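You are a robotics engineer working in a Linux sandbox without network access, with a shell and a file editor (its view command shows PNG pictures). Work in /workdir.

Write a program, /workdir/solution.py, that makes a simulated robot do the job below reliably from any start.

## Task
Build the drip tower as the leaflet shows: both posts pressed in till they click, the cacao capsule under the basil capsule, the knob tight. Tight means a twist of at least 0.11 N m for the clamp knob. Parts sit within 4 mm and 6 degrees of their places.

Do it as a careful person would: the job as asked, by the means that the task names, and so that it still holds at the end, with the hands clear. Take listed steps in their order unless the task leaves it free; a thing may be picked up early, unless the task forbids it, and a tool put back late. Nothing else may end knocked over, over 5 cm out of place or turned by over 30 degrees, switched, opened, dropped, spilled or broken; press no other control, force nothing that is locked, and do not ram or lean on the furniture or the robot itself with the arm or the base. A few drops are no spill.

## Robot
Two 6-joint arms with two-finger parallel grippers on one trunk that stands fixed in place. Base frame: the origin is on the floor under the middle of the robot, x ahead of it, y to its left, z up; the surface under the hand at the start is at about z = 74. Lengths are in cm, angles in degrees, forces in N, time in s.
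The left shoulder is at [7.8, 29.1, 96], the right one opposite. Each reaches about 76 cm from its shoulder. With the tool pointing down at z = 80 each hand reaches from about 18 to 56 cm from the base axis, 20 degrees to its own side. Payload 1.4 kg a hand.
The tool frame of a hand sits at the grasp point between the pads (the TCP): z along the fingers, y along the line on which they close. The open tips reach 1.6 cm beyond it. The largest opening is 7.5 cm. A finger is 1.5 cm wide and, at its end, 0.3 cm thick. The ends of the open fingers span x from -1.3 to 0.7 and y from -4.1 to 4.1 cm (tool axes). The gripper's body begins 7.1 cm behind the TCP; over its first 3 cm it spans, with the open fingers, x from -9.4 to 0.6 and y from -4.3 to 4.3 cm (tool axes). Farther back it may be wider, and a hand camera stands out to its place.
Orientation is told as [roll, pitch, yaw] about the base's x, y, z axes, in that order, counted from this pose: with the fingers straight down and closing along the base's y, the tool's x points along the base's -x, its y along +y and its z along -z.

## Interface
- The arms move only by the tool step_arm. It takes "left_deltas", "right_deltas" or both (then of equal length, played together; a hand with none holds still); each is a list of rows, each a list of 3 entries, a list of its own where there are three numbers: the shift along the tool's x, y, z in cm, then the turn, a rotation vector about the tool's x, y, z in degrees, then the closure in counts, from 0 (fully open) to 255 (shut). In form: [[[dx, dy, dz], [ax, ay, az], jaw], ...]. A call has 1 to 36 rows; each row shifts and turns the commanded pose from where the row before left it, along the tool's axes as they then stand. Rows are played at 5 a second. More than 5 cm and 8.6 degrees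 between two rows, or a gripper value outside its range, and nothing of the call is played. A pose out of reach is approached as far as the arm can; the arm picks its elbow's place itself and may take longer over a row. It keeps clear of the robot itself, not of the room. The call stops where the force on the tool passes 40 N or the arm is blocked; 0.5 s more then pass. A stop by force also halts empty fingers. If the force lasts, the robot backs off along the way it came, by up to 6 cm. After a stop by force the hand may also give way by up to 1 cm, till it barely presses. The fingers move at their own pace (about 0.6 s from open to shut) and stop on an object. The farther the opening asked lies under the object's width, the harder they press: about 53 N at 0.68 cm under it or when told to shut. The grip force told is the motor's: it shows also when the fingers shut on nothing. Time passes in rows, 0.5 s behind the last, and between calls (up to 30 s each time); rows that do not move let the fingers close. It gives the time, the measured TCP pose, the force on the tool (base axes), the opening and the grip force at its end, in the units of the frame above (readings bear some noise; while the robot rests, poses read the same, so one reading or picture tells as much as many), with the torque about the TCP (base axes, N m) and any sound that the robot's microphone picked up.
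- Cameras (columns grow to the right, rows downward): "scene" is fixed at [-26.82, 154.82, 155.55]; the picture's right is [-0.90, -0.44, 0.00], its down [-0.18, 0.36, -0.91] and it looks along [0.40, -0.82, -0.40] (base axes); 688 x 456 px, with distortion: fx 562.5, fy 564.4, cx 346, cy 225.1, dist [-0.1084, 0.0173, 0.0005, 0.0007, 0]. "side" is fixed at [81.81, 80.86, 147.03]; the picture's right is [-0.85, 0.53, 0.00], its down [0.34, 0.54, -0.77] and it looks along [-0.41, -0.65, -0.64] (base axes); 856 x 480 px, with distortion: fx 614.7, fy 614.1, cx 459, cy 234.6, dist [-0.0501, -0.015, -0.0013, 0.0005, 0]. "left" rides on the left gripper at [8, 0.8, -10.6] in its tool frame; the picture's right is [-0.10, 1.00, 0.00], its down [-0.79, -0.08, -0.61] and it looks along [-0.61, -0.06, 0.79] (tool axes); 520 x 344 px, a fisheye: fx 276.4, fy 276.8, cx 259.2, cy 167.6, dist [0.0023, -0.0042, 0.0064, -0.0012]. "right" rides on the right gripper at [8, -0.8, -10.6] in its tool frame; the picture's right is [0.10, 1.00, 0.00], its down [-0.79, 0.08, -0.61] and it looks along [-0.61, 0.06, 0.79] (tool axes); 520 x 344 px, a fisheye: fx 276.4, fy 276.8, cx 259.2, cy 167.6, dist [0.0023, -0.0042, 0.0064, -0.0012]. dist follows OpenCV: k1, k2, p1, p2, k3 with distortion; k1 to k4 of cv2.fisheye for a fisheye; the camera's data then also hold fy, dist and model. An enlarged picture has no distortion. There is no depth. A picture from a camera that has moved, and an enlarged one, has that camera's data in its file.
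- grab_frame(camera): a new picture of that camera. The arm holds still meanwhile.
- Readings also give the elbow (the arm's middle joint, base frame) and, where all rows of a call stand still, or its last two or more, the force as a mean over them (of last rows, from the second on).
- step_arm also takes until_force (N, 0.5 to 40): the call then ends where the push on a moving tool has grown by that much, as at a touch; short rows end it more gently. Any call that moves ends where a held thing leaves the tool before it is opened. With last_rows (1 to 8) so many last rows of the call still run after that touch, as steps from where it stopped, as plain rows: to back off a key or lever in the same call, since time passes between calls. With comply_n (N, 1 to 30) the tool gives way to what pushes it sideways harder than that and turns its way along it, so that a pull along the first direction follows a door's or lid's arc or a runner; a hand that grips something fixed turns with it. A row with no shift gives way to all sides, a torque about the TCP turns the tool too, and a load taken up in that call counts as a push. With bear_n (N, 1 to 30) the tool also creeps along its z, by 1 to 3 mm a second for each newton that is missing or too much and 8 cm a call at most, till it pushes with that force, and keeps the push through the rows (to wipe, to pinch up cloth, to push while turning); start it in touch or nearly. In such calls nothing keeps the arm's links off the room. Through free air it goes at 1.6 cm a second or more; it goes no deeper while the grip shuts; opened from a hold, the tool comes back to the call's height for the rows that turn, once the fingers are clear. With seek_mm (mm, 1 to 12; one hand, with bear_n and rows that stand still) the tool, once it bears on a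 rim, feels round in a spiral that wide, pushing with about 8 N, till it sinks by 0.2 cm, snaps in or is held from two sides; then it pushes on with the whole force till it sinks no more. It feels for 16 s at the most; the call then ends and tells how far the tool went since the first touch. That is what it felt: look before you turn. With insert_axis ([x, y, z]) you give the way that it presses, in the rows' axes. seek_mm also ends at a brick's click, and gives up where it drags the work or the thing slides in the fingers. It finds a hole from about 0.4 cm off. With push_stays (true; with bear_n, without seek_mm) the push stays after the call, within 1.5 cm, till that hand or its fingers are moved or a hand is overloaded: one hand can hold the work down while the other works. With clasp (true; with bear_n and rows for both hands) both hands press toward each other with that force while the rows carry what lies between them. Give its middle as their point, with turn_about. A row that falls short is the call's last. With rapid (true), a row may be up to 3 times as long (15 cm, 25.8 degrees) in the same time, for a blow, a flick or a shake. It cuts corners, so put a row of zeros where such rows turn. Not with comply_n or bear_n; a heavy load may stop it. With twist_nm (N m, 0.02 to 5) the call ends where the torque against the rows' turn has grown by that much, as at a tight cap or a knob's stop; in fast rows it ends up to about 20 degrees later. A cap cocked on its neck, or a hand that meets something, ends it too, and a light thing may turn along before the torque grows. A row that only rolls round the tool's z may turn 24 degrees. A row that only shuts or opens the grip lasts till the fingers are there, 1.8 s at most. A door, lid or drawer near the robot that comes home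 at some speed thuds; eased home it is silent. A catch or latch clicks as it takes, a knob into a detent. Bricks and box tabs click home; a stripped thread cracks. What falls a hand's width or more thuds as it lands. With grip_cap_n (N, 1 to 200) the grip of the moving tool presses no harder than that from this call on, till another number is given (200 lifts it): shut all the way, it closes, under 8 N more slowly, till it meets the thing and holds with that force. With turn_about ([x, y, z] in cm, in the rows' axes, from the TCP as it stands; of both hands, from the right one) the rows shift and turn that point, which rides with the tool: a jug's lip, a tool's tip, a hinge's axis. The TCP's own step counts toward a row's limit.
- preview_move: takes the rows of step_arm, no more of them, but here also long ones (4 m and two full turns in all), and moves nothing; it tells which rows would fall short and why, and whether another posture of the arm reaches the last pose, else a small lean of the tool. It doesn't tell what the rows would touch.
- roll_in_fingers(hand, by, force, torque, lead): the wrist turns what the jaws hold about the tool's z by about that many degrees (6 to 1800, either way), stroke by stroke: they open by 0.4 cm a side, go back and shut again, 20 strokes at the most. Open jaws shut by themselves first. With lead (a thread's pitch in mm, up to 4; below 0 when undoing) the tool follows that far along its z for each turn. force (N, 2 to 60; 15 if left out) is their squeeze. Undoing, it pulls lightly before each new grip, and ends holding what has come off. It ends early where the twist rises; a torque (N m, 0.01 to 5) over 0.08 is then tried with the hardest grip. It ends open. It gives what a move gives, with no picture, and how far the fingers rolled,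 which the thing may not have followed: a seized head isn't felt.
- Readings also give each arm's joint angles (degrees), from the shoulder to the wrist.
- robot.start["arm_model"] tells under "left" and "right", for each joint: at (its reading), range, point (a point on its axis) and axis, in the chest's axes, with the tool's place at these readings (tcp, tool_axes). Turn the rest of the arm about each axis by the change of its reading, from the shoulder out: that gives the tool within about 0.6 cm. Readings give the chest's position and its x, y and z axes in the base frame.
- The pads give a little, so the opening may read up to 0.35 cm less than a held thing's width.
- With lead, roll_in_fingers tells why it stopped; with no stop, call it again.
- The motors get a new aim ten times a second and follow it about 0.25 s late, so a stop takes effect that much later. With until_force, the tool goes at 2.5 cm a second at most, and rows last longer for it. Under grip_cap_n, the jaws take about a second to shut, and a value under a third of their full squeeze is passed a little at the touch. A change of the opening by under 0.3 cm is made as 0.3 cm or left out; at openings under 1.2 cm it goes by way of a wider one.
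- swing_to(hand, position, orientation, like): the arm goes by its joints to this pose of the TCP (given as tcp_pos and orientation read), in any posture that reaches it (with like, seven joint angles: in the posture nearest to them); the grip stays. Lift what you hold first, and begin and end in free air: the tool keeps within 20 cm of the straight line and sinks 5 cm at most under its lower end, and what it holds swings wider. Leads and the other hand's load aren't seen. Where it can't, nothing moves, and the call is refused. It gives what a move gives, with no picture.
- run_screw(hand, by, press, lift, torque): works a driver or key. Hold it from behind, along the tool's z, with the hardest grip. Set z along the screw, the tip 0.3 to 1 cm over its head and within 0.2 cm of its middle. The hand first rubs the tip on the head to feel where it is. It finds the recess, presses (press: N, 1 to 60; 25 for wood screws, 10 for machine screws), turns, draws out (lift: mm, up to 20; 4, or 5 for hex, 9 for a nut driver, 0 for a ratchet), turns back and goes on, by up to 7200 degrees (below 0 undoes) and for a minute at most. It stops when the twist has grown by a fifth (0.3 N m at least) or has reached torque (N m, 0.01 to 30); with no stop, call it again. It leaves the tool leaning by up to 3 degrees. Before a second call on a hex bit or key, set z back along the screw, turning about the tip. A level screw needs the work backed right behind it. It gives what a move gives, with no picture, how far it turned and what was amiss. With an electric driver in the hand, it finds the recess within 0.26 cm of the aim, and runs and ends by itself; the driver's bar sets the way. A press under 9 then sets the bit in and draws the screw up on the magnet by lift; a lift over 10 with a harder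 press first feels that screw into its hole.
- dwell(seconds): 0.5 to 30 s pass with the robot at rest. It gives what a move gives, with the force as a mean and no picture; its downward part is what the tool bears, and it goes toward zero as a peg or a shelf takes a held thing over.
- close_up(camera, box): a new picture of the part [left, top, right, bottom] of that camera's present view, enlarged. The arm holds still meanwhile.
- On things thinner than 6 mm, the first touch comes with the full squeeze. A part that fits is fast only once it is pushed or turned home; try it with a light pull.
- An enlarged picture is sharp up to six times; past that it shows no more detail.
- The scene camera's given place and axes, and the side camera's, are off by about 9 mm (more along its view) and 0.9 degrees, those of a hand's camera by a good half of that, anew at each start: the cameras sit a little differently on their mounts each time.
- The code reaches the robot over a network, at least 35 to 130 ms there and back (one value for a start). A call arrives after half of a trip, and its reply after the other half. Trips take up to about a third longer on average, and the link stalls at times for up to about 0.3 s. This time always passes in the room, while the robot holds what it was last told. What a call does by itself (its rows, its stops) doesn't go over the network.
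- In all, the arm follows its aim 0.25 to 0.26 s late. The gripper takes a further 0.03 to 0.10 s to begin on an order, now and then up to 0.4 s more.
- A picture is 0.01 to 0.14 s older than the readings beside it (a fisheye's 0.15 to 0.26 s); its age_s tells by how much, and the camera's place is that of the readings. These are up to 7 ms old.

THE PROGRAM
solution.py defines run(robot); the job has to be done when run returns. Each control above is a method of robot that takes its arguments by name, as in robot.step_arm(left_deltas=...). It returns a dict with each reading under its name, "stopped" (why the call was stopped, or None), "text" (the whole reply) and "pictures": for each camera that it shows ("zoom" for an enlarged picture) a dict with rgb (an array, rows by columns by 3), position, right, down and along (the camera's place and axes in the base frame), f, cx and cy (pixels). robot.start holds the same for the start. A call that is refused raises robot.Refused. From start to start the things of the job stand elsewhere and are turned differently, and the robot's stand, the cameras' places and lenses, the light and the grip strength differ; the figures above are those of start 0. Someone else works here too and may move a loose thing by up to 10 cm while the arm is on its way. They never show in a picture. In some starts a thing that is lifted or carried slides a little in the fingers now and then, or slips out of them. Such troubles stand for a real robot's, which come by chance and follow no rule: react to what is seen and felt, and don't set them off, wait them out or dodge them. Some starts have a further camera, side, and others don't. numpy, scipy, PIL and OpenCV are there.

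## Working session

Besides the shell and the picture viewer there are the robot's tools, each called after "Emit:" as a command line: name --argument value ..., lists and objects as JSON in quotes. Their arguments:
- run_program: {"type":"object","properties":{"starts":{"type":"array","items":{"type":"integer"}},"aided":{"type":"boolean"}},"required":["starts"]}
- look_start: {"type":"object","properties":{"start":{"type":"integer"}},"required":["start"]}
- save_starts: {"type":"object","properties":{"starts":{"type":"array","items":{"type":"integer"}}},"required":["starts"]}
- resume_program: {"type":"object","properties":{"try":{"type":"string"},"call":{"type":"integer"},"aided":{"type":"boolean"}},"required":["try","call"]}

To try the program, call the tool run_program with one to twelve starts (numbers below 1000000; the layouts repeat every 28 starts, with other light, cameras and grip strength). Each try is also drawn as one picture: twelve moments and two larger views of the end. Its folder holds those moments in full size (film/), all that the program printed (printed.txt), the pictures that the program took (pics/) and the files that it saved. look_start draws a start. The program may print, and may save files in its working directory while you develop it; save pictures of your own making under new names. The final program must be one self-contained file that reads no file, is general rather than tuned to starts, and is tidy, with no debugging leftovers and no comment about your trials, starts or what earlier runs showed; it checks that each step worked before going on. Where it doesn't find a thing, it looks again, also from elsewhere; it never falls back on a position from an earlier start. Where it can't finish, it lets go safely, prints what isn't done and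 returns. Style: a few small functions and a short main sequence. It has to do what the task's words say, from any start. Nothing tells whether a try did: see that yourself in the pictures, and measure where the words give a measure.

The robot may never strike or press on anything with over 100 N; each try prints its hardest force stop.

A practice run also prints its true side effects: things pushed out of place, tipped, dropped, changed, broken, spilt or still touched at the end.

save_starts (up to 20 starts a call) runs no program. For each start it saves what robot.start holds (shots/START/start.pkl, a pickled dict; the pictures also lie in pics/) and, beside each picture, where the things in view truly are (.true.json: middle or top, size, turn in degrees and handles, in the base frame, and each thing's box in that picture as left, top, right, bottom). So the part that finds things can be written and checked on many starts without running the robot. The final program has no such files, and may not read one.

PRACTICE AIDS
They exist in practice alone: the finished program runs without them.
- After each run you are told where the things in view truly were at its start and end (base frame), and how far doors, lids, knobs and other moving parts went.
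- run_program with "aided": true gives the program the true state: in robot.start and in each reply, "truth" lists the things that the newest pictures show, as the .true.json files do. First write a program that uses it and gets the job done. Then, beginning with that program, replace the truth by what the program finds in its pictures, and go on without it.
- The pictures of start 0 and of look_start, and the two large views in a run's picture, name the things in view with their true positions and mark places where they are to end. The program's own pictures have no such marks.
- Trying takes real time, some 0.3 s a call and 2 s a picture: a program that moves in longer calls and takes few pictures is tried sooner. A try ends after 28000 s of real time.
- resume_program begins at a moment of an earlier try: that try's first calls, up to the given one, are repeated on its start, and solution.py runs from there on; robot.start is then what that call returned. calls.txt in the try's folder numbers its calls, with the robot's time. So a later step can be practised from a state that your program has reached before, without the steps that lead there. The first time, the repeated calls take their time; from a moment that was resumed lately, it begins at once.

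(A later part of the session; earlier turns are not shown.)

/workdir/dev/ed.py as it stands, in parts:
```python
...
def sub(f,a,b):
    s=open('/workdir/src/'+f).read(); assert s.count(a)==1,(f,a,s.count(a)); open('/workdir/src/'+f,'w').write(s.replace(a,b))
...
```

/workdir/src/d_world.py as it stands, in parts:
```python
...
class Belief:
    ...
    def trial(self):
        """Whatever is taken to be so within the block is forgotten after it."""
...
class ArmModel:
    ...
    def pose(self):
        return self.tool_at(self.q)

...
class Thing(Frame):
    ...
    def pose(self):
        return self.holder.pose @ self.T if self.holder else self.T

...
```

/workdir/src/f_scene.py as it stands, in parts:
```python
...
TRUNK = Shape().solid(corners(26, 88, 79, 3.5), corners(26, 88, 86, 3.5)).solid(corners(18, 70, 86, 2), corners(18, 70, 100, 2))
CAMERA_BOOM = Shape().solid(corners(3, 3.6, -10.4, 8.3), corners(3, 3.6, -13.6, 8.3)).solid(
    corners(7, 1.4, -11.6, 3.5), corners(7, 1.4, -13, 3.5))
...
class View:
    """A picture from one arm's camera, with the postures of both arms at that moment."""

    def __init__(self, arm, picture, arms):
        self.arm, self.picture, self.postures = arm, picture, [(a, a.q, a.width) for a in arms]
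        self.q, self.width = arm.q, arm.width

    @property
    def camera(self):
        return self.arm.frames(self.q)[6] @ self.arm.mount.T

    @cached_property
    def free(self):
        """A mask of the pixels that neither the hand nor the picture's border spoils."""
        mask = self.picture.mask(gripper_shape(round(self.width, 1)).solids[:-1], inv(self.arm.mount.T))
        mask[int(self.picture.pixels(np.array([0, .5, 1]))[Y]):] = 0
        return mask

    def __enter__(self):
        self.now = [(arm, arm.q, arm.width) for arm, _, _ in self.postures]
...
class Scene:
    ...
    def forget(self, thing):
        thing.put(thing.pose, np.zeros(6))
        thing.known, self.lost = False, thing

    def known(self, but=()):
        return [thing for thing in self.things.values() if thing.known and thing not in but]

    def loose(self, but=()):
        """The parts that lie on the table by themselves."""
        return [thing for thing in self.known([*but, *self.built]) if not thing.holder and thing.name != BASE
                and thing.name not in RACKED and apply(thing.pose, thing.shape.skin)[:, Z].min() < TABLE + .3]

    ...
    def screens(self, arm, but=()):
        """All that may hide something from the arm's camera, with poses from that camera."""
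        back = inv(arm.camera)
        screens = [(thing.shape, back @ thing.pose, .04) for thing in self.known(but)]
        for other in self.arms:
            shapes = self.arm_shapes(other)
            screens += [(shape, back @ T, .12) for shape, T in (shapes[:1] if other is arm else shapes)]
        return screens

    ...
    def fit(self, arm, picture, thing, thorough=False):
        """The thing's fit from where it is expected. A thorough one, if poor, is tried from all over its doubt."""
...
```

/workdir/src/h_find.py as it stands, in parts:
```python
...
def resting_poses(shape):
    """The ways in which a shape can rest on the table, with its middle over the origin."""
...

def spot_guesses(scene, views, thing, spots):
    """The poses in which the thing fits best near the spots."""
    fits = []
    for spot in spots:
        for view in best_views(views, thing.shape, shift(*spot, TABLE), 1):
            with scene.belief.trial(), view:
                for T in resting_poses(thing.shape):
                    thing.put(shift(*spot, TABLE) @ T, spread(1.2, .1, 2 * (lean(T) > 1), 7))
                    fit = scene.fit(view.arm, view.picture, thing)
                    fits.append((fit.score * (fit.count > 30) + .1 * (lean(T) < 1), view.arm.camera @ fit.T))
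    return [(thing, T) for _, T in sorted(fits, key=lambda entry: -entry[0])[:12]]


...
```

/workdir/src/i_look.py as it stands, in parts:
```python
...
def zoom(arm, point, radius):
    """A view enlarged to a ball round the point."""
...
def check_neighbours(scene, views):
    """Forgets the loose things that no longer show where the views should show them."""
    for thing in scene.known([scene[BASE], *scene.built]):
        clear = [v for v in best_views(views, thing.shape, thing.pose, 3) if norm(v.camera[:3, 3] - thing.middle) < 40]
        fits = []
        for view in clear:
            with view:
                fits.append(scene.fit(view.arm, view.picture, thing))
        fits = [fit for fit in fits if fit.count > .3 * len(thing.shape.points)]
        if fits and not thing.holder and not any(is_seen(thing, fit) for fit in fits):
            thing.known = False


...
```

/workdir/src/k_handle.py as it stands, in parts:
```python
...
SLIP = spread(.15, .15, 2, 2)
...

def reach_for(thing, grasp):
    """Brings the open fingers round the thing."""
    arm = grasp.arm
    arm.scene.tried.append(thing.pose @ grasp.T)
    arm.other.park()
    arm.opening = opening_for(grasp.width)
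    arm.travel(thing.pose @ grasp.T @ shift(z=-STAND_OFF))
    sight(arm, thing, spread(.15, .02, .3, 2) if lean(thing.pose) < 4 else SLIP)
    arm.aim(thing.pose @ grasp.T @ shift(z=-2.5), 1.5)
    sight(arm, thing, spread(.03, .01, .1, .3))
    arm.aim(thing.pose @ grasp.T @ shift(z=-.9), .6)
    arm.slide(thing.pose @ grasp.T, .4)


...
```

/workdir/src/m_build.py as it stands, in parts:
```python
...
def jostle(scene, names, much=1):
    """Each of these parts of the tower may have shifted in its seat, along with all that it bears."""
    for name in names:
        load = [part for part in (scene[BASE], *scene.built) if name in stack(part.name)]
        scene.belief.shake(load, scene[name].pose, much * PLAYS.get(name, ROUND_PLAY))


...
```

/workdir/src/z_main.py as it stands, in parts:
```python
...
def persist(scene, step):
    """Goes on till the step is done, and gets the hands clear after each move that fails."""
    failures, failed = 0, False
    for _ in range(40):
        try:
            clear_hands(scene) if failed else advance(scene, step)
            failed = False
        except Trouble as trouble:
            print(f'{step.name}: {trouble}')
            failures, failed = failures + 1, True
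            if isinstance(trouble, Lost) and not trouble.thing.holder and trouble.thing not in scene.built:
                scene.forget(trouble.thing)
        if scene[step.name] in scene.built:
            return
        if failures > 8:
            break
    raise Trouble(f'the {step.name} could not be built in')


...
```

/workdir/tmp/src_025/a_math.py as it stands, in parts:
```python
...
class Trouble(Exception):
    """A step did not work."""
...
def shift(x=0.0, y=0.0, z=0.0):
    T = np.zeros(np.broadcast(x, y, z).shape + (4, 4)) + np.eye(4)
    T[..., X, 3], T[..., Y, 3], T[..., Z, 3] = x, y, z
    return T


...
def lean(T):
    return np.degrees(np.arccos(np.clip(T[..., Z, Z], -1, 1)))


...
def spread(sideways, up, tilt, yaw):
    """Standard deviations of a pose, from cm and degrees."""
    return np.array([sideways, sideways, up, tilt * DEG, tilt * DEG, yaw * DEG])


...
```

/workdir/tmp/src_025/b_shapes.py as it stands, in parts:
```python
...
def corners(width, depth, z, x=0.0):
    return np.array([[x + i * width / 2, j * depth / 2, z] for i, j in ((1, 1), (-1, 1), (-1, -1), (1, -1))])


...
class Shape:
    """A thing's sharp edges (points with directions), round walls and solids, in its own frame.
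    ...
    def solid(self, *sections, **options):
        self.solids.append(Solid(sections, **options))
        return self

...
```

```bash
cd /workdir/dev; export OMP_NUM_THREADS=1 OPENBLAS_NUM_THREADS=1; python - <<'E'
from ed import *
sub('f_scene.py',"CAMERA_BOOM = Shape()","TABLE_TOP = Shape().solid(corners(300, 300, TABLE - 9), corners(300, 300, TABLE - 1))\nCAMERA_BOOM = Shape()")
sub('f_scene.py',"screens = [(thing.shape, back @ thing.pose, .04) for thing in self.known(but)]","screens = [(TABLE_TOP, back, 0)] + [(thing.shape, back @ thing.pose, .04) for thing in self.known(but)]")
sub('f_scene.py',"""    def loose(self, but=()):""","""    @property
    def tower(self):
        return [self[BASE], *self.built]

    def loose(self, but=()):""")
sub('f_scene.py',"""self.known([*but, *self.built]) if not thing.holder and thing.name != BASE
                and thing.name not in RACKED and apply""","""self.known([*but, *self.tower]) if not thing.holder and thing.name not in RACKED
                and apply""")
sub('i_look.py',"scene.known([scene[BASE], *scene.built])","scene.known(scene.tower)")
sub('m_build.py',"for part in (scene[BASE], *scene.built)","for part in scene.tower")
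sub('h_find.py',"""def spot_guesses(scene, views, thing, spots):
    \"\"\"The poses in which the thing fits best near the spots.\"\"\"
    fits = []
""","""def spot_guesses(scene, views, thing, spots):
    \"\"\"The poses in which the thing fits best near the spots. The base and the racks don't fall over.\"\"\"
    fits, poses = [], [T for T in resting_poses(thing.shape) if lean(T) < 1 or thing.name not in (BASE, *RACKED)]
""")
sub('h_find.py',"for T in resting_poses(thing.shape):\n","for T in poses:\n")
sub('k_handle.py','''def reach_for(thing, grasp):''','''def is_wedged(arm, glass):
    """Whether a glass fits a picture best with its foot well under the table's top."""
    scene, eye, picture = arm.scene, arm.camera[:3, 3], zoom(arm, glass.middle, 6).picture
    line, fits = glass.pose[:3, 3] + 5 * glass.pose[:3, Z] - eye, [scene.fit(arm, picture, glass)]
    for depth in (2, 3.3):
        with scene.belief.trial():
            glass.put(shift(*eye + line * (TABLE + 5 - depth - eye[Z]) / line[Z] - 5 * UP), spread(.6, .3, 1, 0))
            fits.append(scene.fit(arm, picture, glass, thorough=True))
    return (arm.camera @ max(fits, key=lambda fit: fit.score * (fit.count > 30)).T)[Z, 3] < TABLE - 1


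def reach_for(thing, grasp):''')
sub('k_handle.py','''if lean(thing.pose) < 4 else SLIP)
''','''if lean(thing.pose) < 4 else SLIP)
    if thing.name in (GLASS, RESERVOIR) and thing.origin is not None and is_wedged(arm, thing):
        arm.scene.forget(thing)
        raise Trouble(f'the {thing.name} is wedged, and must not be forced')
''')
sub('z_main.py','''            if isinstance(trouble, Lost) and not trouble.thing.holder and trouble.thing not in scene.built:
                scene.forget(trouble.thing)
''','''            if isinstance(trouble, Lost) and scene.built and trouble.thing in scene.tower:
                jostle(scene, [BASE], 20)
            elif isinstance(trouble, Lost) and not trouble.thing.holder:
                scene.forget(trouble.thing)
''')
E
cat > t38.py <<'E'
from off import *
for n,sh in SHAPES.items():
    print(n,sorted({round(float(lean(T))) for T in resting_poses(sh)}),len(list(resting_poses(sh))))
E
python t38.py; cat dry.py
```

```text
tower base [0, 90, 180] 72
small flask [0, 90, 114, 180] 50
drip funnel [0, 59, 180] 26
infusion glass [0, 23, 80, 97, 180] 74
rum reservoir [0, 20, 79, 96, 180] 74
stem filter [0, 106] 25
cacao capsule [0, 90, 180] 26
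basil capsule [0, 90, 180] 26
drip spreader [0, 180] 2
reservoir lid [0, 180] 2
clamp knob [0, 83, 180] 26
valve needle [0, 84, 90, 180] 50
long post [0, 71, 90, 106, 180] 120
short post [0, 67, 90, 108, 115] 120
small ring arm [0, 90, 177, 180] 96
large ring arm [0, 90, 177, 180] 96
funnel rack [0, 90, 180] 72
post rack [0, 90, 180] 72
"""planning only: perfect robot, no vision"""
from off import *
import traceback,os
class Fake:
    Refused=KeyError
    def __init__(s,start): s.start=start; s.n=0
def setup(n):
    st=pickle.load(open(f'/workdir/shots/{n}/start.pkl','rb')); sc=Scene(); R=Fake(st); arms=[Arm(R,sc,k) for k in('left','right')]; tr=truth(n)
    for k,t in tr.items():
        T=tpose(t)
        if k==RESERVOIR and t['tilt']>5:
            near=min((x for x in tr if x!=k),key=lambda x:norm(np.subtract(tr[x]['centre'],t['centre']))); d=np.subtract(tr[near]['centre'],t['centre'])
            W=turn(Z,np.degrees(np.arctan2(d[1],d[0])) if t['tilt']<50 else float(os.environ.get('YAW',200)))@turn(Y,t['tilt']); T=shift(*(np.array(t['centre'])-apply(W,SHAPES[k].bounds[0]))[:2],74-apply(W,SHAPES[k].skin)[:,2].min())@W
        sc[k].put(T,np.zeros(6))
    d=np.subtract(tr[NEEDLE]['centre'],tr[LONG_POST]['centre'])
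    sc[POST_RACK].put(shift(*tr[SHORT_POST]['centre'][:2],74)@turn(Z,np.degrees(np.arctan2(d[1],d[0]))),np.zeros(6))
    sc[FUNNEL_RACK].put(shift(*tr[FUNNEL]['centre'][:2],74)@turn(Z,tr[FUNNEL]['yaw']),np.zeros(6))
    for a in arms: a.q=a.command=a.joints_for(a.home)
    return sc
def play(s,path,**k):
    s.robot.n+=1; s.command=path[-1]; s.q=path[-1]-s.bias; s.width=s.opening if s.opening>0 else s.want
    if k.get('twist_nm'): s.scene[KNOB].T=seat(s.scene,LEAFLET[11]); raise Stopped('torque')
Arm.rest=lambda s,t:None
Arm.play=play
SL=Arm.slide; Arm.slide=lambda s,T,step=1,load=0:(SL(s,T,step),setattr(s.scene,'clicked',s.scene.clicked or np.any(load)))
PU=Arm.push; Arm.push=lambda s,T,load,step=1:(PU(s,T,0*load,step),setattr(s.scene,'clicked',True))
m.sight=lambda *a:None; m.look_from_both_sides=lambda *a:(True,True)
out=[]
m.shows_at_seat=lambda sc,st,P:(sc[st.name].put(seat(sc,st),np.zeros(6)),True)[1]
m.print=lambda *a:out[-1:]==['!!'+' '.join(a)] or out.append('!!'+' '.join(a))
PD=m.put_down

m.lower=lambda a,P,*x:(a.slide(P@inv(a.held.T)),0)[1]
def wrapf(name,f):
    g=getattr(m,name)
    def w(*a,**k): f(*a,**k); return g(*a,**k)
    setattr(m,name,w)
def ft(th,g):
    out.append(f"{th.name.split()[0 if th.name in(CACAO,BASIL,LONG_POST,SHORT_POST,SMALL_ARM,LARGE_ARM) else -1][:5]}:{g.arm.name[0]}{180-lean(g.T):.0f}({g.cost:.0f})")
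wrapf('take',ft); wrapf('reach_for',lambda t,g:setattr(g.arm,'want',g.width)); wrapf('put_down',lambda a,P:out.append(f'>({P[0,3]:.0f},{P[1,3]:.0f})')); wrapf('drag',lambda b,h,w:(setattr(h.arm,'want',h.width),out.append(f'drag:{h.arm.name[0]}{180-lean(h.T):.0f}w{h.width}x{len(w)}{w[-1].round()}')))
wrapf('pull',lambda t,a,T,mv:(setattr(a,'want',0),out.append(f'PULL:{t.name.split()[-1]}:{a.name[0]}{180-lean(T):.0f}{mv[:2].round(1)}')))
m.search=lambda sc,t:setattr(t,'known',True)
if __name__=='__main__':
  for n in map(int,sys.argv[1:]):
    sc=setup(n); out.clear(); t=time.time()
    try:
        m.build(sc); m.withdraw(sc)
    except Trouble as e: out.append('FAIL '+str(e)+' @'+'/'.join(f.name for f in traceback.extract_tb(e.__traceback__)[3:]))
    print(n,f'{time.time()-t:.0f}s',*out,flush=True)
```

```bash
cd /workdir/dev; export OMP_NUM_THREADS=1 OPENBLAS_NUM_THREADS=1; python dry.py 13 5 2>&1 | cut -c1-400; cat cfg.json; cat ../solution.py; df -h /workdir | tail -1; du -sh ../runs
```

```text
13 16s filte:l20(1) >(40,46) drag:l10w2.8x23[ 39.  -4. 179.] flask:l15(1) funne:l40(3) long:r30(2) small:r20(2) short:r30(2) glass:l50(4) filte:l25(2) cacao:r25(2) basil:r45(4) sprea:l25(2) large:r35(3) knob:r35(2) reser:l50(6) lid:r35(2) needl:r40(4)
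5 13s drag:l15w2.8x23[ 40.  -4. 177.] flask:l15(1) funne:l20(1) long:r50(4) small:l40(4) short:r35(3) glass:l35(2) filte:l25(2) cacao:r25(2) basil:r25(2) sprea:l25(2) large:r15(2) >(48,-20) large:r35(3) knob:r35(2) reser:l40(2) lid:l35(2) needl:r40(4)
{"truth":1}
import sys; sys.path.insert(0,'/workdir/dev')
from harness import run
/dev/vda        252G   13G   69G  16% /
12G	../runs
```

Emit:
run_program --starts '[66,91,52,39,41,42,48,56,61]'

```text
start 66: the program ran to its end; ended at 2327 s after 1283 calls; force stops 0; side effects: none; picture: runs/028_start66/film.png
truly, at the start (base frame, cm): tower base middle [63.1, 3.7, 75.5], turned 22.0 degrees; small flask middle [42.6, -1.7, 77.2], turned -8.0 degrees; drip funnel middle [59.1, 20.1, 79.1], turned -95.0 degrees; small ring arm middle [43.7, -16.5, 74.8], turned 111.0 degrees; large ring arm middle [57.8, -25.8, 74.8], turned -91.0 degrees; infusion glass middle [49.7, 41.1, 77.4], turned 86.0 degrees; stem filter middle [42.3, 29.8, 77.6], turned 9.0 degrees; cacao capsule middle [47.3, -45.2, 75.1], turned 6.0 degrees; basil capsule middle [39.0, -31.7, 75.1], turned -15.0 degrees; drip spreader middle [45.1, 10.9, 74.8], turned -154.0 degrees; rum reservoir middle [44.0, 20.7, 77.7], turned -79.0 degrees; reservoir lid middle [70.9, 22.2, 74.8], turned -42.0 degrees; valve needle middle [67.8, -33.1, 78.5], turned -111.0 degrees; long post middle [72.4, -20.9, 84.0], turned -111.0 degrees; short post middle [70.1, -27.0, 83.0], turned -111.0 degrees; clamp knob middle [48.2, -35.4, 75.3], turned 97.0 degrees
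truly, at the end (base frame, cm): tower base middle [37.2, -5.2, 75.5], turned 172.0 degrees; small flask middle [33.9, -4.7, 79.6], turned -13.0 degrees; drip funnel middle [34.0, -4.7, 83.5], turned -144.0 degrees; small ring arm middle [37.0, -5.1, 89.2], turned 171.0 degrees; large ring arm middle [36.9, -5.0, 99.3], turned 171.0 degrees; infusion glass middle [33.8, -4.5, 89.5], turned 32.0 degrees; stem filter middle [33.8, -4.4, 91.0], turned -48.0 degrees; cacao capsule middle [33.7, -4.4, 88.9], turned 57.0 degrees; basil capsule middle [33.7, -4.4, 91.0], turned 39.0 degrees; drip spreader middle [33.8, -4.5, 93.1], turned 152.0 degrees; rum reservoir middle [33.9, -4.5, 100.0], turned -149.0 degrees; reservoir lid middle [33.9, -4.5, 103.9], turned -118.0 degrees; valve needle middle [34.0, -4.5, 102.3], turned -67.0 degrees; long post middle [42.2, -5.9, 82.5], turned -9.0 degrees; short post middle [42.2, -5.9, 94.7], turned -99.0 degrees; clamp knob middle [42.2, -5.9, 101.4], turned 111.0 degrees
rum reservoir: stopped in row 5 (left hand): the held thing left the tool; the commanded pose is now the measured one
finished
15 built; calls 1283 wall 2892 cpu 132 MB 470

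start 91: the program ran to its end; ended at 463 s after 266 calls; force stops 0; side effects: none; picture: runs/028_start91/film.png
truly, at the start (base frame, cm): tower base middle [70.7, 6.0, 75.5], turned -88.0 degrees; small flask middle [35.9, 9.4, 77.2], turned -19.0 degrees; drip funnel middle [55.4, 29.1, 79.1], turned -108.0 degrees; small ring arm middle [49.7, 0.7, 74.8], turned -10.0 degrees; large ring arm middle [45.9, -21.1, 74.8], turned -100.0 degrees; infusion glass middle [71.8, 37.1, 77.4], turned 64.0 degrees; stem filter middle [50.1, 12.2, 77.6], turned 89.0 degrees; cacao capsule middle [36.8, -33.2, 75.1], turned 93.0 degrees; basil capsule middle [32.4, -10.6, 75.1], turned -124.0 degrees; drip spreader middle [35.5, 20.6, 74.8], turned -91.0 degrees; rum reservoir middle [37.1, 29.9, 77.7], turned 102.0 degrees; reservoir lid middle [44.5, 27.5, 74.8], turned -67.0 degrees; valve needle middle [61.7, -24.7, 78.5], turned -100.0 degrees; long post middle [64.0, -11.8, 84.0], turned -100.0 degrees; short post middle [62.8, -18.2, 83.0], turned -100.0 degrees; clamp knob middle [44.1, -34.9, 75.3], turned 151.0 degrees
truly, at the end (base frame, cm): tower base middle [69.8, 11.2, 75.5], turned -98.0 degrees; small flask middle [35.9, 9.4, 77.2], turned -19.0 degrees; drip funnel middle [55.4, 29.1, 79.1], turned -108.0 degrees; small ring arm middle [42.1, 43.2, 74.8], turned 180.0 degrees; large ring arm middle [45.9, -21.1, 74.8], turned -100.0 degrees; infusion glass middle [71.8, 37.1, 77.4], turned 64.0 degrees; stem filter middle [39.7, -43.6, 77.6], turned 27.0 degrees; cacao capsule middle [36.8, -33.2, 75.1], turned 93.0 degrees; basil capsule middle [33.2, -19.5, 75.1], turned -139.0 degrees; drip spreader middle [35.5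, 20.6, 74.8], turned -91.0 degrees; rum reservoir middle [37.1, 29.9, 77.7], turned 102.0 degrees; reservoir lid middle [44.5, 27.5, 74.8], turned -67.0 degrees; valve needle middle [61.7, -24.7, 78.5], turned -100.0 degrees; long post middle [64.0, -11.8, 84.0], turned -100.0 degrees; short post middle [62.8, -18.2, 83.0], turned -100.0 degrees; clamp knob middle [44.1, -34.9, 75.3], turned 151.0 degrees
small flask: the infusion glass cannot be taken from where it is
small flask: the infusion glass cannot be taken from where it is
small flask: the infusion glass cannot be taken from where it is
small flask: the infusion glass cannot be taken from where it is
small flask: the infusion glass cannot be taken from where it is
small flask: the infusion glass cannot be taken from where it is
small flask: the infusion glass cannot be taken from where it is
small flask: the infusion glass cannot be taken from where it is
small flask: the infusion glass cannot be taken from where it is
ended: Trouble('the small flask could not be built in')
0 built; calls 266 wall 649 cpu 98 MB 468

start 52: the program ran to its end; ended at 1882 s after 1080 calls; force stops 0; side effects: none; picture: runs/028_start52/film.png
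truly, at the start (base frame, cm): tower base middle [51.1, 11.5, 75.5], turned 92.0 degrees; small flask middle [28.4, 18.1, 77.2], turned -41.0 degrees; drip funnel middle [51.0, 33.8, 79.1], turned -96.0 degrees; small ring arm middle [32.9, -31.5, 74.8], turned -144.0 degrees; large ring arm middle [33.3, 3.2, 74.8], turned -68.0 degrees; infusion glass middle [58.9, 35.2, 77.4], turned -88.0 degrees; stem filter middle [34.3, 27.8, 77.6], turned -143.0 degrees; cacao capsule middle [60.8, -10.4, 75.1], turned -124.0 degrees; basil capsule middle [61.4, -20.5, 75.1], turned -35.0 degrees; drip spreader middle [30.0, 41.7, 74.8], turned 41.0 degrees; rum reservoir middle [45.8, 59.1, 77.7], turned 68.0 degrees; reservoir lid middle [72.3, 38.1, 74.8], turned -88.0 degrees; valve needle middle [53.2, -17.6, 78.5], turned -90.0 degrees; long post middle [53.2, -4.5, 84.0], turned -90.0 degrees; short post middle [53.2, -11.0, 83.0], turned -90.0 degrees; clamp knob middle [23.7, -11.4, 75.3], turned 14.0 degrees
truly, at the end (base frame, cm): tower base middle [35.7, 0.1, 75.5], turned 166.0 degrees; small flask middle [32.3, 1.1, 79.6], turned -58.0 degrees; drip funnel middle [32.4, 1.2, 83.5], turned -149.0 degrees; small ring arm middle [35.5, 0.2, 89.2], turned 167.0 degrees; large ring arm middle [35.4, 0.3, 99.3], turned 166.0 degrees; infusion glass middle [32.2, 0.9, 89.5], turned -133.0 degrees; stem filter middle [32.2, 0.9, 90.9], turned 170.0 degrees; cacao capsule middle [32.1, 0.9, 88.9], turned -78.0 degrees; basil capsule middle [32.1, 1.0, 91.0], turned 21.0 degrees; drip spreader middle [32.2, 0.9, 93.1], turned -48.0 degrees; rum reservoir middle [32.4, 1.1, 100.0], turned -25.0 degrees; reservoir lid middle [32.4, 1.2, 103.9], turned -172.0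 degrees; valve needle middle [32.5, 1.2, 102.3], turned -58.0 degrees; long post middle [40.5, -1.0, 82.5], turned -13.0 degrees; short post middle [40.5, -1.0, 94.7], turned -14.0 degrees; clamp knob middle [40.5, -1.0, 101.4], turned 22.0 degrees
small flask: the large ring arm is not where it was
finished
15 built; calls 1080 wall 2553 cpu 127 MB 462

start 39: the program ran to its end; ended at 1710 s after 948 calls; force stops 0; side effects: none; picture: runs/028_start39/film.png
truly, at the start (base frame, cm): tower base middle [54.2, 6.3, 75.5], turned -84.0 degrees; small flask middle [36.8, 18.9, 77.2], turned 176.0 degrees; drip funnel middle [67.2, 29.2, 79.1], turned -94.0 degrees; small ring arm middle [39.2, -7.2, 74.8], turned 107.0 degrees; large ring arm middle [70.0, -3.8, 74.8], turned -109.0 degrees; infusion glass middle [38.0, 39.9, 77.4], turned 175.0 degrees; stem filter middle [66.4, 16.7, 77.6], turned -32.0 degrees; cacao capsule middle [42.4, -21.3, 75.1], turned 26.0 degrees; basil capsule middle [57.8, -31.5, 75.1], turned -153.0 degrees; drip spreader middle [39.1, 6.9, 74.8], turned -24.0 degrees; rum reservoir middle [37.4, 49.2, 77.7], turned 106.0 degrees; reservoir lid middle [41.3, 27.8, 74.8], turned -116.0 degrees; valve needle middle [58.6, -22.2, 78.5], turned -89.0 degrees; long post middle [58.4, -9.1, 84.0], turned -89.0 degrees; short post middle [58.5, -15.6, 83.0], turned -89.0 degrees; clamp knob middle [50.9, -11.7, 75.3], turned -68.0 degrees
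truly, at the end (base frame, cm): tower base middle [37.1, -3.2, 75.5], turned -168.0 degrees; small flask middle [33.8, -4.1, 79.6], turned 144.0 degrees; drip funnel middle [33.9, -4.1, 83.5], turned -138.0 degrees; small ring arm middle [37.0, -3.4, 89.3], turned -167.0 degrees; large ring arm middle [70.0, -3.8, 74.8], turned -109.0 degrees; infusion glass middle [33.7, -4.1, 89.5], turned 97.0 degrees; stem filter middle [33.6, -4.2, 91.0], turned -63.0 degrees; cacao capsule middle [33.6, -4.2, 88.9], turned 56.0 degrees; basil capsule middle [33.6, -4.1, 91.0], turned -109.0 degrees; drip spreader middle [33.7, -4.2, 93.1], turned -63.0 degrees; rum reservoir middle [37.4, 49.2, 77.7], turned 106.0 degrees; reservoir lid middle [41.3, 27.8, 74.8], turned -116.0 degrees; valve needle middle [58.6, -22.2, 78.5], turned -89.0 degrees; long post middle [42.0, -2.2, 82.5], turned -77.0 degrees; short post middle [42.0, -2.2, 94.7], turned -77.0 degrees; clamp knob middle [50.9, -11.7, 75.3], turned -68.0 degrees
small flask: the drip spreader is not where it was
small flask: the tower base is not where it was
small ring arm: stopped in row 5 (right hand): the held thing left the tool; the commanded pose is now the measured one
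cacao capsule: stopped in row 8 (right hand): the held thing left the tool; the commanded pose is now the measured one
drip spreader: stopped in row 7 (left hand): the held thing left the tool; the commanded pose is now the measured one
large ring arm: the large ring arm is out of reach
large ring arm: the large ring arm is out of reach
large ring arm: the large ring arm is out of reach
large ring arm: the large ring arm is out of reach
large ring arm: the large ring arm is out of reach
large ring arm: the large ring arm is out of reach
large ring arm: the large ring arm is out of reach
large ring arm: the large ring arm is out of reach
large ring arm: the large ring arm is out of reach
ended: Trouble('the large ring arm could not be built in')
10 built; calls 948 wall 1842 cpu 226 MB 465

start 41: the program ran to its end; ended at 1595 s after 994 calls; force stops 0; side effects: none; picture: runs/028_start41/film.png
truly, at the start (base frame, cm): tower base middle [47.2, 6.9, 75.5], turned 98.0 degrees; small flask middle [36.5, 24.5, 77.2], turned -155.0 degrees; drip funnel middle [65.8, 10.8, 79.1], turned -83.0 degrees; small ring arm middle [42.8, -17.9, 74.8], turned -171.0 degrees; large ring arm middle [43.6, -29.9, 74.8], turned 167.0 degrees; infusion glass middle [72.9, 17.5, 77.4], turned -13.0 degrees; stem filter middle [34.5, 4.3, 77.6], turned -127.0 degrees; cacao capsule middle [49.4, -44.5, 75.1], turned 132.0 degrees; basil capsule middle [69.0, -43.7, 75.1], turned -156.0 degrees; drip spreader middle [43.3, 36.1, 74.8], turned 54.0 degrees; rum reservoir middle [49.8, 30.0, 77.3], turned -88.0 degrees; reservoir lid middle [33.6, 14.5, 74.8], turned 56.0 degrees; valve needle middle [60.1, -38.0, 78.5], turned -91.0 degrees; long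 post middle [60.4, -24.9, 84.0], turned -91.0 degrees; short post middle [60.3, -31.4, 83.0], turned -91.0 degrees; clamp knob middle [42.8, -41.4, 75.3], turned -19.0 degrees
truly, at the end (base frame, cm): tower base middle [39.2, -3.8, 75.5], turned 173.0 degrees; small flask middle [35.8, -3.3, 79.6], turned 167.0 degrees; drip funnel middle [35.8, -3.3, 83.5], turned -111.0 degrees; small ring arm middle [39.0, -3.8, 89.3], turned 173.0 degrees; large ring arm middle [38.9, -3.7, 99.3], turned 173.0 degrees; infusion glass middle [35.8, -3.3, 89.5], turned -50.0 degrees; stem filter middle [35.8, -3.4, 91.0], turned -132.0 degrees; cacao capsule middle [35.8, -3.4, 88.9], turned -176.0 degrees; basil capsule middle [35.9, -3.4, 91.0], turned -119.0 degrees; drip spreader middle [35.9, -3.3, 93.1], turned 30.0 degrees; rum reservoir middle [35.7, -3.3, 100.0], turned 142.0 degrees; reservoir lid middle [35.7, -3.4, 103.9], turned 34.0 degrees; valve needle middle [35.8, -3.4, 102.3], turned -36.0 degrees; long post middle [44.2, -4.4, 82.5], turned -97.0 degrees; short post middle [44.2, -4.4, 94.7], turned -97.0 degrees; clamp knob middle [44.2, -4.4, 101.4], turned 6.0 degrees
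finished
15 built; calls 994 wall 2256 cpu 150 MB 479

start 42: the program ran to its end; ended at 2480 s after 1593 calls; force stops 1, the hardest at 260 N; side effects: none; picture: runs/028_start42/film.png
truly, at the start (base frame, cm): tower base middle [55.8, -3.6, 75.5], turned -138.0 degrees; small flask middle [41.9, 22.0, 77.2], turned 89.0 degrees; drip funnel middle [54.6, 20.0, 79.1], turned -90.0 degrees; small ring arm middle [29.5, -23.9, 74.8], turned -29.0 degrees; large ring arm middle [28.5, -6.2, 74.8], turned -163.0 degrees; infusion glass middle [28.1, 38.3, 77.4], turned -97.0 degrees; stem filter middle [60.6, 12.3, 77.6], turned 5.0 degrees; cacao capsule middle [44.0, -49.2, 75.1], turned 113.0 degrees; basil capsule middle [23.5, -39.8, 75.1], turned 6.0 degrees; drip spreader middle [43.4, 43.2, 74.8], turned 179.0 degrees; rum reservoir middle [40.0, 39.1, 77.4], turned -43.0 degrees; reservoir lid middle [32.8, 8.2, 74.8], turned -48.0 degrees; valve needle middle [56.2, -34.0, 78.5], turned -80.0 degrees; long post middle [54.0, -21.1, 84.0], turned -80.0 degrees; short post middle [55.1, -27.5, 83.0], turned -80.0 degrees; clamp knob middle [43.0, -26.4, 75.3], turned -162.0 degrees
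truly, at the end (base frame, cm): tower base middle [40.0, -3.8, 75.5], turned -179.0 degrees; small flask middle [36.5, -3.9, 79.6], turned 61.0 degrees; drip funnel middle [36.5, -3.9, 83.5], turned -120.0 degrees; small ring arm middle [39.8, -3.8, 89.3], turned -179.0 degrees; large ring arm middle [39.7, -3.9, 99.3], turned -179.0 degrees; infusion glass middle [36.5, -3.9, 89.5], turned 144.0 degrees; stem filter middle [36.4, -3.9, 91.0], turned -23.0 degrees; cacao capsule middle [36.4, -3.9, 88.9], turned -170.0 degrees; basil capsule middle [36.4, -4.0, 91.0], turned 126.0 degrees; drip spreader middle [36.5, -3.9, 93.1], turned 106.0 degrees; rum reservoir middle [38.7, -58.9, 75.1], turned -170.0 degrees; reservoir lid middle [32.8, 8.2, 74.8], turned -48.0 degrees; valve needle middle [56.2, -34.0, 78.5], turned -80.0 degrees; long post middle [45.0, -3.7, 82.5], turned -89.0 degrees; short post middle [45.0, -3.7, 94.7], turned -88.0 degrees; clamp knob middle [45.0, -3.7, 101.4], turned -151.0 degrees
small flask: the large ring arm is not where it was
rum reservoir: the rum reservoir is not where it was
rum reservoir: the rum reservoir is not where it was
rum reservoir: the rum reservoir cannot be found
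rum reservoir: the rum reservoir cannot be found
rum reservoir: the rum reservoir is not where it was
rum reservoir: the rum reservoir cannot be found
rum reservoir: the rum reservoir cannot be found
rum reservoir: stopped in row 1 (right hand): the force on the tool passed its limit at 260 N (the readings are from after the stop); the commanded pose is now the measured one
rum reservoir: the rum reservoir is not where it was
ended: Trouble('the rum reservoir could not be built in')
12 built; calls 1593 wall 5976 cpu 451 MB 475

start 48: the program ran to its end; ended at 2103 s after 1212 calls; force stops 0; side effects: none; picture: runs/028_start48/film.png
truly, at the start (base frame, cm): tower base middle [37.1, 27.8, 75.5], turned -173.0 degrees; small flask middle [41.7, 9.4, 77.2], turned 165.0 degrees; drip funnel middle [62.4, 35.4, 79.1], turned -99.0 degrees; small ring arm middle [30.9, -1.0, 74.8], turned -90.0 degrees; large ring arm middle [44.6, -5.4, 74.8], turned -99.0 degrees; infusion glass middle [65.6, 27.0, 77.4], turned -72.0 degrees; stem filter middle [38.1, 46.5, 77.6], turned 146.0 degrees; cacao capsule middle [67.5, 16.2, 75.1], turned 121.0 degrees; basil capsule middle [43.5, -19.4, 75.1], turned 24.0 degrees; drip spreader middle [25.3, 39.9, 74.8], turned 151.0 degrees; rum reservoir middle [57.0, 67.1, 77.3], turned 33.0 degrees; reservoir lid middle [46.8, 55.2, 74.8], turned 158.0 degrees; valve needle middle [54.7, -16.8, 78.5], turned -89.0 degrees; long post middle [54.4, -3.7, 84.0], turned -89.0 degrees; short post middle [54.5, -10.2, 83.0], turned -89.0 degrees; clamp knob middle [62.8, -11.6, 75.3], turned 91.0 degrees
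truly, at the end (base frame, cm): tower base middle [38.5, -1.1, 75.5], turned -172.0 degrees; small flask middle [35.0, -1.8, 79.6], turned 158.0 degrees; drip funnel middle [35.0, -1.8, 83.5], turned -157.0 degrees; small ring arm middle [38.3, -1.2, 89.3], turned -172.0 degrees; large ring arm middle [38.1, -1.3, 99.3], turned -171.0 degrees; infusion glass middle [35.1, -1.7, 89.5], turned -124.0 degrees; stem filter middle [35.0, -1.7, 91.0], turned 61.0 degrees; cacao capsule middle [34.9, -1.7, 88.9], turned 83.0 degrees; basil capsule middle [34.9, -1.8, 91.0], turned 47.0 degrees; drip spreader middle [35.1, -1.7, 93.1], turned 8.0 degrees; rum reservoir middle [34.9, -1.8, 100.0], turned -82.0 degrees; reservoir lid middle [34.9, -1.9, 103.9], turned 76.0 degrees; valve needle middle [34.8, -1.8, 102.3], turned -51.0 degrees; long post middle [43.4, -0.4, 82.5], turned -82.0 degrees; short post middle [43.4, -0.4, 94.7], turned -81.0 degrees; clamp knob middle [43.4, -0.4, 101.4], turned 92.0 degrees
finished
15 built; calls 1212 wall 2721 cpu 217 MB 473

start 56: the program ran to its end; ended at 1856 s after 1127 calls; force stops 0; side effects: none; picture: runs/028_start56/film.png
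truly, at the start (base frame, cm): tower base middle [51.5, 11.1, 75.5], turned -119.0 degrees; small flask middle [37.4, 57.1, 77.2], turned -173.0 degrees; drip funnel middle [59.8, 27.5, 79.1], turned -89.0 degrees; small ring arm middle [32.3, 1.6, 74.8], turned -86.0 degrees; large ring arm middle [47.0, -6.2, 74.8], turned 0.0 degrees; infusion glass middle [48.3, 31.2, 77.4], turned -23.0 degrees; stem filter middle [74.6, 35.0, 77.6], turned -162.0 degrees; cacao capsule middle [39.9, -16.1, 75.1], turned -121.0 degrees; basil capsule middle [27.8, -20.6, 75.1], turned 75.0 degrees; drip spreader middle [35.9, 21.3, 74.8], turned -39.0 degrees; rum reservoir middle [41.4, 43.0, 77.7], turned -69.0 degrees; reservoir lid middle [32.2, 45.9, 74.8], turned 99.0 degrees; valve needle middle [63.7, -19.6, 78.5], turned -86.0 degrees; long post middle [62.7, -6.6, 84.0], turned -86.0 degrees; short post middle [63.2, -13.0, 83.0], turned -86.0 degrees; clamp knob middle [44.9, -37.3, 75.3], turned -165.0 degrees
truly, at the end (base frame, cm): tower base middle [38.3, -2.4, 75.5], turned -169.0 degrees; small flask middle [35.0, -3.1, 79.6], turned 94.0 degrees; drip funnel middle [35.0, -3.1, 83.5], turned -140.0 degrees; small ring arm middle [38.1, -2.4, 89.3], turned -170.0 degrees; large ring arm middle [37.9, -2.6, 99.3], turned -169.0 degrees; infusion glass middle [34.9, -3.0, 89.5], turned -73.0 degrees; stem filter middle [34.8, -3.0, 91.0], turned 150.0 degrees; cacao capsule middle [34.9, -3.0, 88.9], turned -95.0 degrees; basil capsule middle [34.8, -3.0, 91.0], turned 101.0 degrees; drip spreader middle [34.9, -3.0, 93.1], turned -73.0 degrees; rum reservoir middle [35.0, -3.2, 100.0], turned -100.0 degrees; reservoir lid middle [34.9, -3.1, 103.9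], turned -4.0 degrees; valve needle middle [34.9, -3.2, 102.3], turned -49.0 degrees; long post middle [43.2, -1.5, 82.5], turned -79.0 degrees; short post middle [43.2, -1.5, 94.7], turned -78.0 degrees; clamp knob middle [43.2, -1.5, 101.4], turned -127.0 degrees
finished
15 built; calls 1127 wall 2539 cpu 152 MB 474

start 61: the program ran to its end; ended at 1748 s after 1069 calls; force stops 0; side effects: none; picture: runs/028_start61/film.png
truly, at the start (base frame, cm): tower base middle [55.0, 5.7, 75.5], turned 102.0 degrees; small flask middle [30.2, 33.9, 77.2], turned 179.0 degrees; drip funnel middle [54.7, 23.1, 79.1], turned -90.0 degrees; small ring arm middle [32.4, -25.8, 74.8], turned 86.0 degrees; large ring arm middle [49.4, -20.7, 74.8], turned 119.0 degrees; infusion glass middle [66.8, 34.3, 77.4], turned 119.0 degrees; stem filter middle [41.5, 30.5, 77.6], turned 23.0 degrees; cacao capsule middle [54.9, -45.1, 75.1], turned -77.0 degrees; basil capsule middle [49.8, -35.1, 75.1], turned -30.0 degrees; drip spreader middle [37.4, 15.5, 74.8], turned -161.0 degrees; rum reservoir middle [39.1, 49.5, 77.4], turned -23.0 degrees; reservoir lid middle [42.1, 53.3, 74.8], turned 15.0 degrees; valve needle middle [62.0, -26.3, 78.5], turned -109.0 degrees; long post middle [66.1, -13.9, 84.0], turned -108.0 degrees; short post middle [64.0, -20.1, 83.0], turned -108.0 degrees; clamp knob middle [40.4, -34.3, 75.3], turned -121.0 degrees
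truly, at the end (base frame, cm): tower base middle [39.2, -2.0, 75.5], turned 174.0 degrees; small flask middle [35.6, -1.5, 79.6], turned 128.0 degrees; drip funnel middle [35.7, -1.4, 83.5], turned -126.0 degrees; small ring arm middle [39.0, -1.9, 89.3], turned 174.0 degrees; large ring arm middle [38.8, -1.7, 99.3], turned 171.0 degrees; infusion glass middle [35.7, -1.6, 89.5], turned 68.0 degrees; stem filter middle [35.6, -1.6, 91.0], turned -27.0 degrees; cacao capsule middle [35.6, -1.6, 88.9], turned -24.0 degrees; basil capsule middle [35.6, -1.6, 91.0], turned 24.0 degrees; drip spreader middle [35.6, -1.6, 93.1], turned 178.0 degrees; rum reservoir middle [35.7, -1.2, 100.0], turned -32.0 degrees; reservoir lid middle [35.8, -1.1, 103.9], turned -65.0 degrees; valve needle middle [35.8, -1.1, 102.3], turned -65.0 degrees; long post middle [44.1, -2.5, 82.5], turned -96.0 degrees; short post middle [44.1, -2.5, 94.7], turned -98.0 degrees; clamp knob middle [44.1, -2.5, 101.4], turned -89.0 degrees
finished
15 built; calls 1069 wall 2413 cpu 155 MB 475
```

```bash
cd /workdir/dev; grep -n "advance rum" ../runs/028_start42/log.txt | head -1; grep missing ../runs/028_start42/log.txt | head -2 | cut -c1-200; W=170 ./lg 028_start42 1000 1600 | grep -v " push " | sed -n '/advance rum/,$p' | head -110
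```

```text
437: 983  advance rum reservoir
  94  missing [] leaning [('rum reservoir', 16)]
 119     missing [] leaning [('rum reservoir', 16)]
1069 advance rum reservoir
1069 take rum reservoir right tilt30 cost2.9
1072 look right rese:.23/118
1073 look right rese:.57/119
1076 look right rese:.33/111
1077 look right rese:.34/120
1077 !! Lost the rum reservoir is not where it was
1077 clear_hands
1079 advance rum reservoir
1079 search rum reservoir
1079 search_round rum reservoir
1094 missing [('rum reservoir', 0, 0)] leaning []
1094 survey_all
1137 missing [('rum reservoir', 0, 0)] leaning []
1137 !! Trouble the rum reservoir cannot be found
1137 clear_hands
1139 advance rum reservoir
1139 search rum reservoir
1139 search_round rum reservoir
1155 missing [('rum reservoir', 0, 0)] leaning []
1155 survey_all
1208 missing [('rum reservoir', .82, array([24., -58., 74.]))] leaning []
1208 search_round rum reservoir
1224 missing [('rum reservoir', 0, 0)] leaning []
1224 !! Trouble the rum reservoir cannot be found
1224 clear_hands
1226 advance rum reservoir
1226 search rum reservoir
1226 search_round rum reservoir
1241 missing [('rum reservoir', 0, 0)] leaning []
1241 survey_all
1309 missing [] leaning [('rum reservoir', 33)]
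1309 advance rum reservoir
1309 take rum reservoir right tilt25 cost3.7
1312 look right rese:.31/122
1313 look right rese:.52/111
1313 !! Lost the rum reservoir is not where it was
1313 clear_hands
1315 advance rum reservoir
1315 search rum reservoir
1315 search_round rum reservoir
1331 missing [('rum reservoir', 0, 0)] leaning []
1331 survey_all
1394 missing [('rum reservoir', .76, array([24., -58., 74.]))] leaning []
1394 search_round rum reservoir
1410 missing [('rum reservoir', 0, 0)] leaning []
1410 !! Trouble the rum reservoir cannot be found
1410 clear_hands
1412 advance rum reservoir
1412 search rum reservoir
1412 search_round rum reservoir
1427 missing [('rum reservoir', 0, 0)] leaning []
1427 survey_all
1480 missing [('rum reservoir', .78, array([24., -58., 74.]))] leaning []
1480 search_round rum reservoir
1496 missing [('rum reservoir', 0, 0)] leaning []
1496 !! Trouble the rum reservoir cannot be found
1496 clear_hands
1498 advance rum reservoir
1498 search rum reservoir
1498 search_round rum reservoir
1513 missing [('rum reservoir', .52, array([22., -59., 74.]))] leaning []
1513 survey_all
1571 missing [] leaning [('rum reservoir', 24)]
1571 advance rum reservoir
1571 take rum reservoir right tilt25 cost2.9
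1574 look right rese:.36/121
1575 look right rese:.89/104
1578 look right rese:.84/103
1581 !! Stopped stopped in row 1 (right hand): the force on the tool passed its limit at 260 N (the readings are from after the stop); the commanded pose is now the measu
1581 clear_hands
1583 let_go right 5.77
1586 advance rum reservoir
1586 take rum reservoir right tilt30 cost2.1
1589 look right rese:.22/104
1590 look right rese:.37/54
1590 !! Lost the rum reservoir is not where it was
1590 clear_hands
1593 Traceback (most recent call last):
```

```bash
cd /workdir/dev; export OMP_NUM_THREADS=1 OPENBLAS_NUM_THREADS=1; W=170 ./lg 028_start42 983 1069 | head -50; W=170 ./lg 028_start42 94 260 | grep -v " push " | head -60
```

```text
 983 advance rum reservoir
 983 take rum reservoir left tilt30 cost3.1
 987 look left rese:.06/121 rack:.04/49
 988 look left rese:.28/118 rack:.38/66
 988 !! Lost the rum reservoir is not where it was
 988 clear_hands
 990 advance rum reservoir
 990 search rum reservoir
 990 search_round rum reservoir
1006 missing [('rum reservoir', .56, array([18., 34., 77.])), ('funnel rack', .3, array([20., 26., 74.]))] leaning []
1006 search_round rum reservoir
1021 missing [('rum reservoir', 0, 0), ('funnel rack', .63, array([15., 33., 74.]))] leaning []
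1021 survey_all
1069 missing [] leaning [('rum reservoir', 26)]
1069 advance rum reservoir
1069 take rum reservoir right tilt30 cost2.9
 94 missing [] leaning [('rum reservoir', 16)]
 94 advance small flask
 94 set_aside large ring arm
 94 take large ring arm right tilt5 cost1.7
 97 look right arm:.81/155
 100 look right arm:.06/119
 101 look right arm:.08/108 lid:.88/22
 101 !! Lost the large ring arm is not where it was
 101 clear_hands
 103 advance small flask
 103 search large ring arm
 103 search_round large ring arm
 119 missing [] leaning [('rum reservoir', 16)]
 120 advance small flask
 120 set_aside large ring arm
 120 take large ring arm right tilt15 cost1.4
 123 look right arm:.79/134 base:1.01/34 lid:.87/86
 126 look right arm:.79/106 lid:.84/91
 133 look right arm:.88/79 base:1.01/16 lid:.86/86
 133 held w .78 f 55.8 [-.21 .09 .19 -.47 .47 -.4]
 133 put_down right
 136 look right arm:.89/78 caps:.96/68 knob:.83/50 arm:.94/42 rack:.90/23
 141 lowered to .08 [.02 -.07] 
 141 let_go right .79
 146 look right arm:.77/129 caps:.90/39 knob:.80/50 rack:.86/26
 147 advance small flask
 147 drag tower base right tilt20 cost1.2
 150 look right base:.89/169 filt:.83/29 rack:.98/18
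 177 let_go right 2.80
 182 look right base:.88/178 lid:.88/55 arm:.95/28
 182 base [39.98 -3.69] -179 wanted [39.37 -3.76 180.9] 
 183 advance small flask
 183 take small flask left tilt15 cost1.1
 187 look left flas:.93/102
 190 look left flas:.95/101 rack:.87/19
 197 look left flas:.86/91
 197 held w 5.71 f 22.2 [.05 .06 .13 -.18 -.09 -.14]
 197 insert left small flask
 200 line_up left small flask
 202 look left base:.84/83 flas:.88/63
 203 look right base:.93/87 flas:.91/36
 207 drop [.19 -.06 -.72] x 4 -> [-.01 .02 .06]
 209 look left base:.81/82 flas:.90/81
 210 look right base:.94/60 flas:.91/40
 211 drop [.15 .12 .06] x 1 -> [.01 -.06 .04]
 213 look left base:.81/78 flas:.87/81
 214 look right base:.95/60 flas:.91/39
 215 drop [.1 -.07 .04] x 1 -> [-.04 -.01 -.07]
 217 look left base:.85/81 flas:.88/75
 218 look right base:.96/61 flas:.92/40
 222 lowered to .02 [-.04 -.08] 
 222 let_go left 5.70
 227 look left base:.83/86 flas:.92/93
 228 look right base:.88/54 flas:.85/72
 228 seated small flask True [.04 -.04 .09] lean .3 yaw 149.7 z 76.49 
 229 advance small flask
 229 advance drip funnel
 229 take drip funnel left tilt25 cost1.3
 233 look left funn:.77/60 filt:.89/50 rack:.94/21
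 236 look left funn:.79/58 filt:.85/35 rack:.96/19
```

```bash
cd /workdir/dev; export OMP_NUM_THREADS=1 OPENBLAS_NUM_THREADS=1; C=3 K=.8 python view.py 028_start42 987 988 1073 1574 1575 1578; grep -n "rese" ../runs/028_start42/log.txt | head -20 | cut -c1-150; ls ../runs/028_start42/film
```

```text
2:  94  missing [] leaning [('rum reservoir', 16)]
14: 119     missing [] leaning [('rum reservoir', 16)]
213: 481      look left glas:0.92/108 rese:0.55/36
214: 484      look left glas:0.95/107 rese:0.63/29
215: 491      look left glas:0.92/92 rese:0.50/49
322: 696      look left spre:0.76/34 rese:0.36/29
323: 699      look left spre:0.80/33 rese:0.41/45
324: 705      look left spre:0.91/72 rese:0.20/12
437: 983  advance rum reservoir
438: 983   take rum reservoir left tilt30 cost3.1
439: 987      look left rese:0.06/121 rack:0.04/49
440: 988      look left rese:0.28/118 rack:0.38/66
441: 988    !! Lost the rum reservoir is not where it was
443: 990  advance rum reservoir
444: 990   search rum reservoir
445: 990    search_round rum reservoir
446:1006     missing [('rum reservoir', 0.56, array([18., 34., 77.])), ('funnel rack', 0.3, array([20., 26., 74.]))] leaning []
447:1006    search_round rum reservoir
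448:1021     missing [('rum reservoir', 0, 0), ('funnel rack', 0.63, array([15., 33., 74.]))] leaning []
450:1069    missing [] leaning [('rum reservoir', 26)]
00_0s.png
01_48s.png
02_142s.png
03_233s.png
04_377s.png
05_578s.png
06_881s.png
07_1090s.png
08_1343s.png
09_1663s.png
10_2089s.png
11_2480s.png
```

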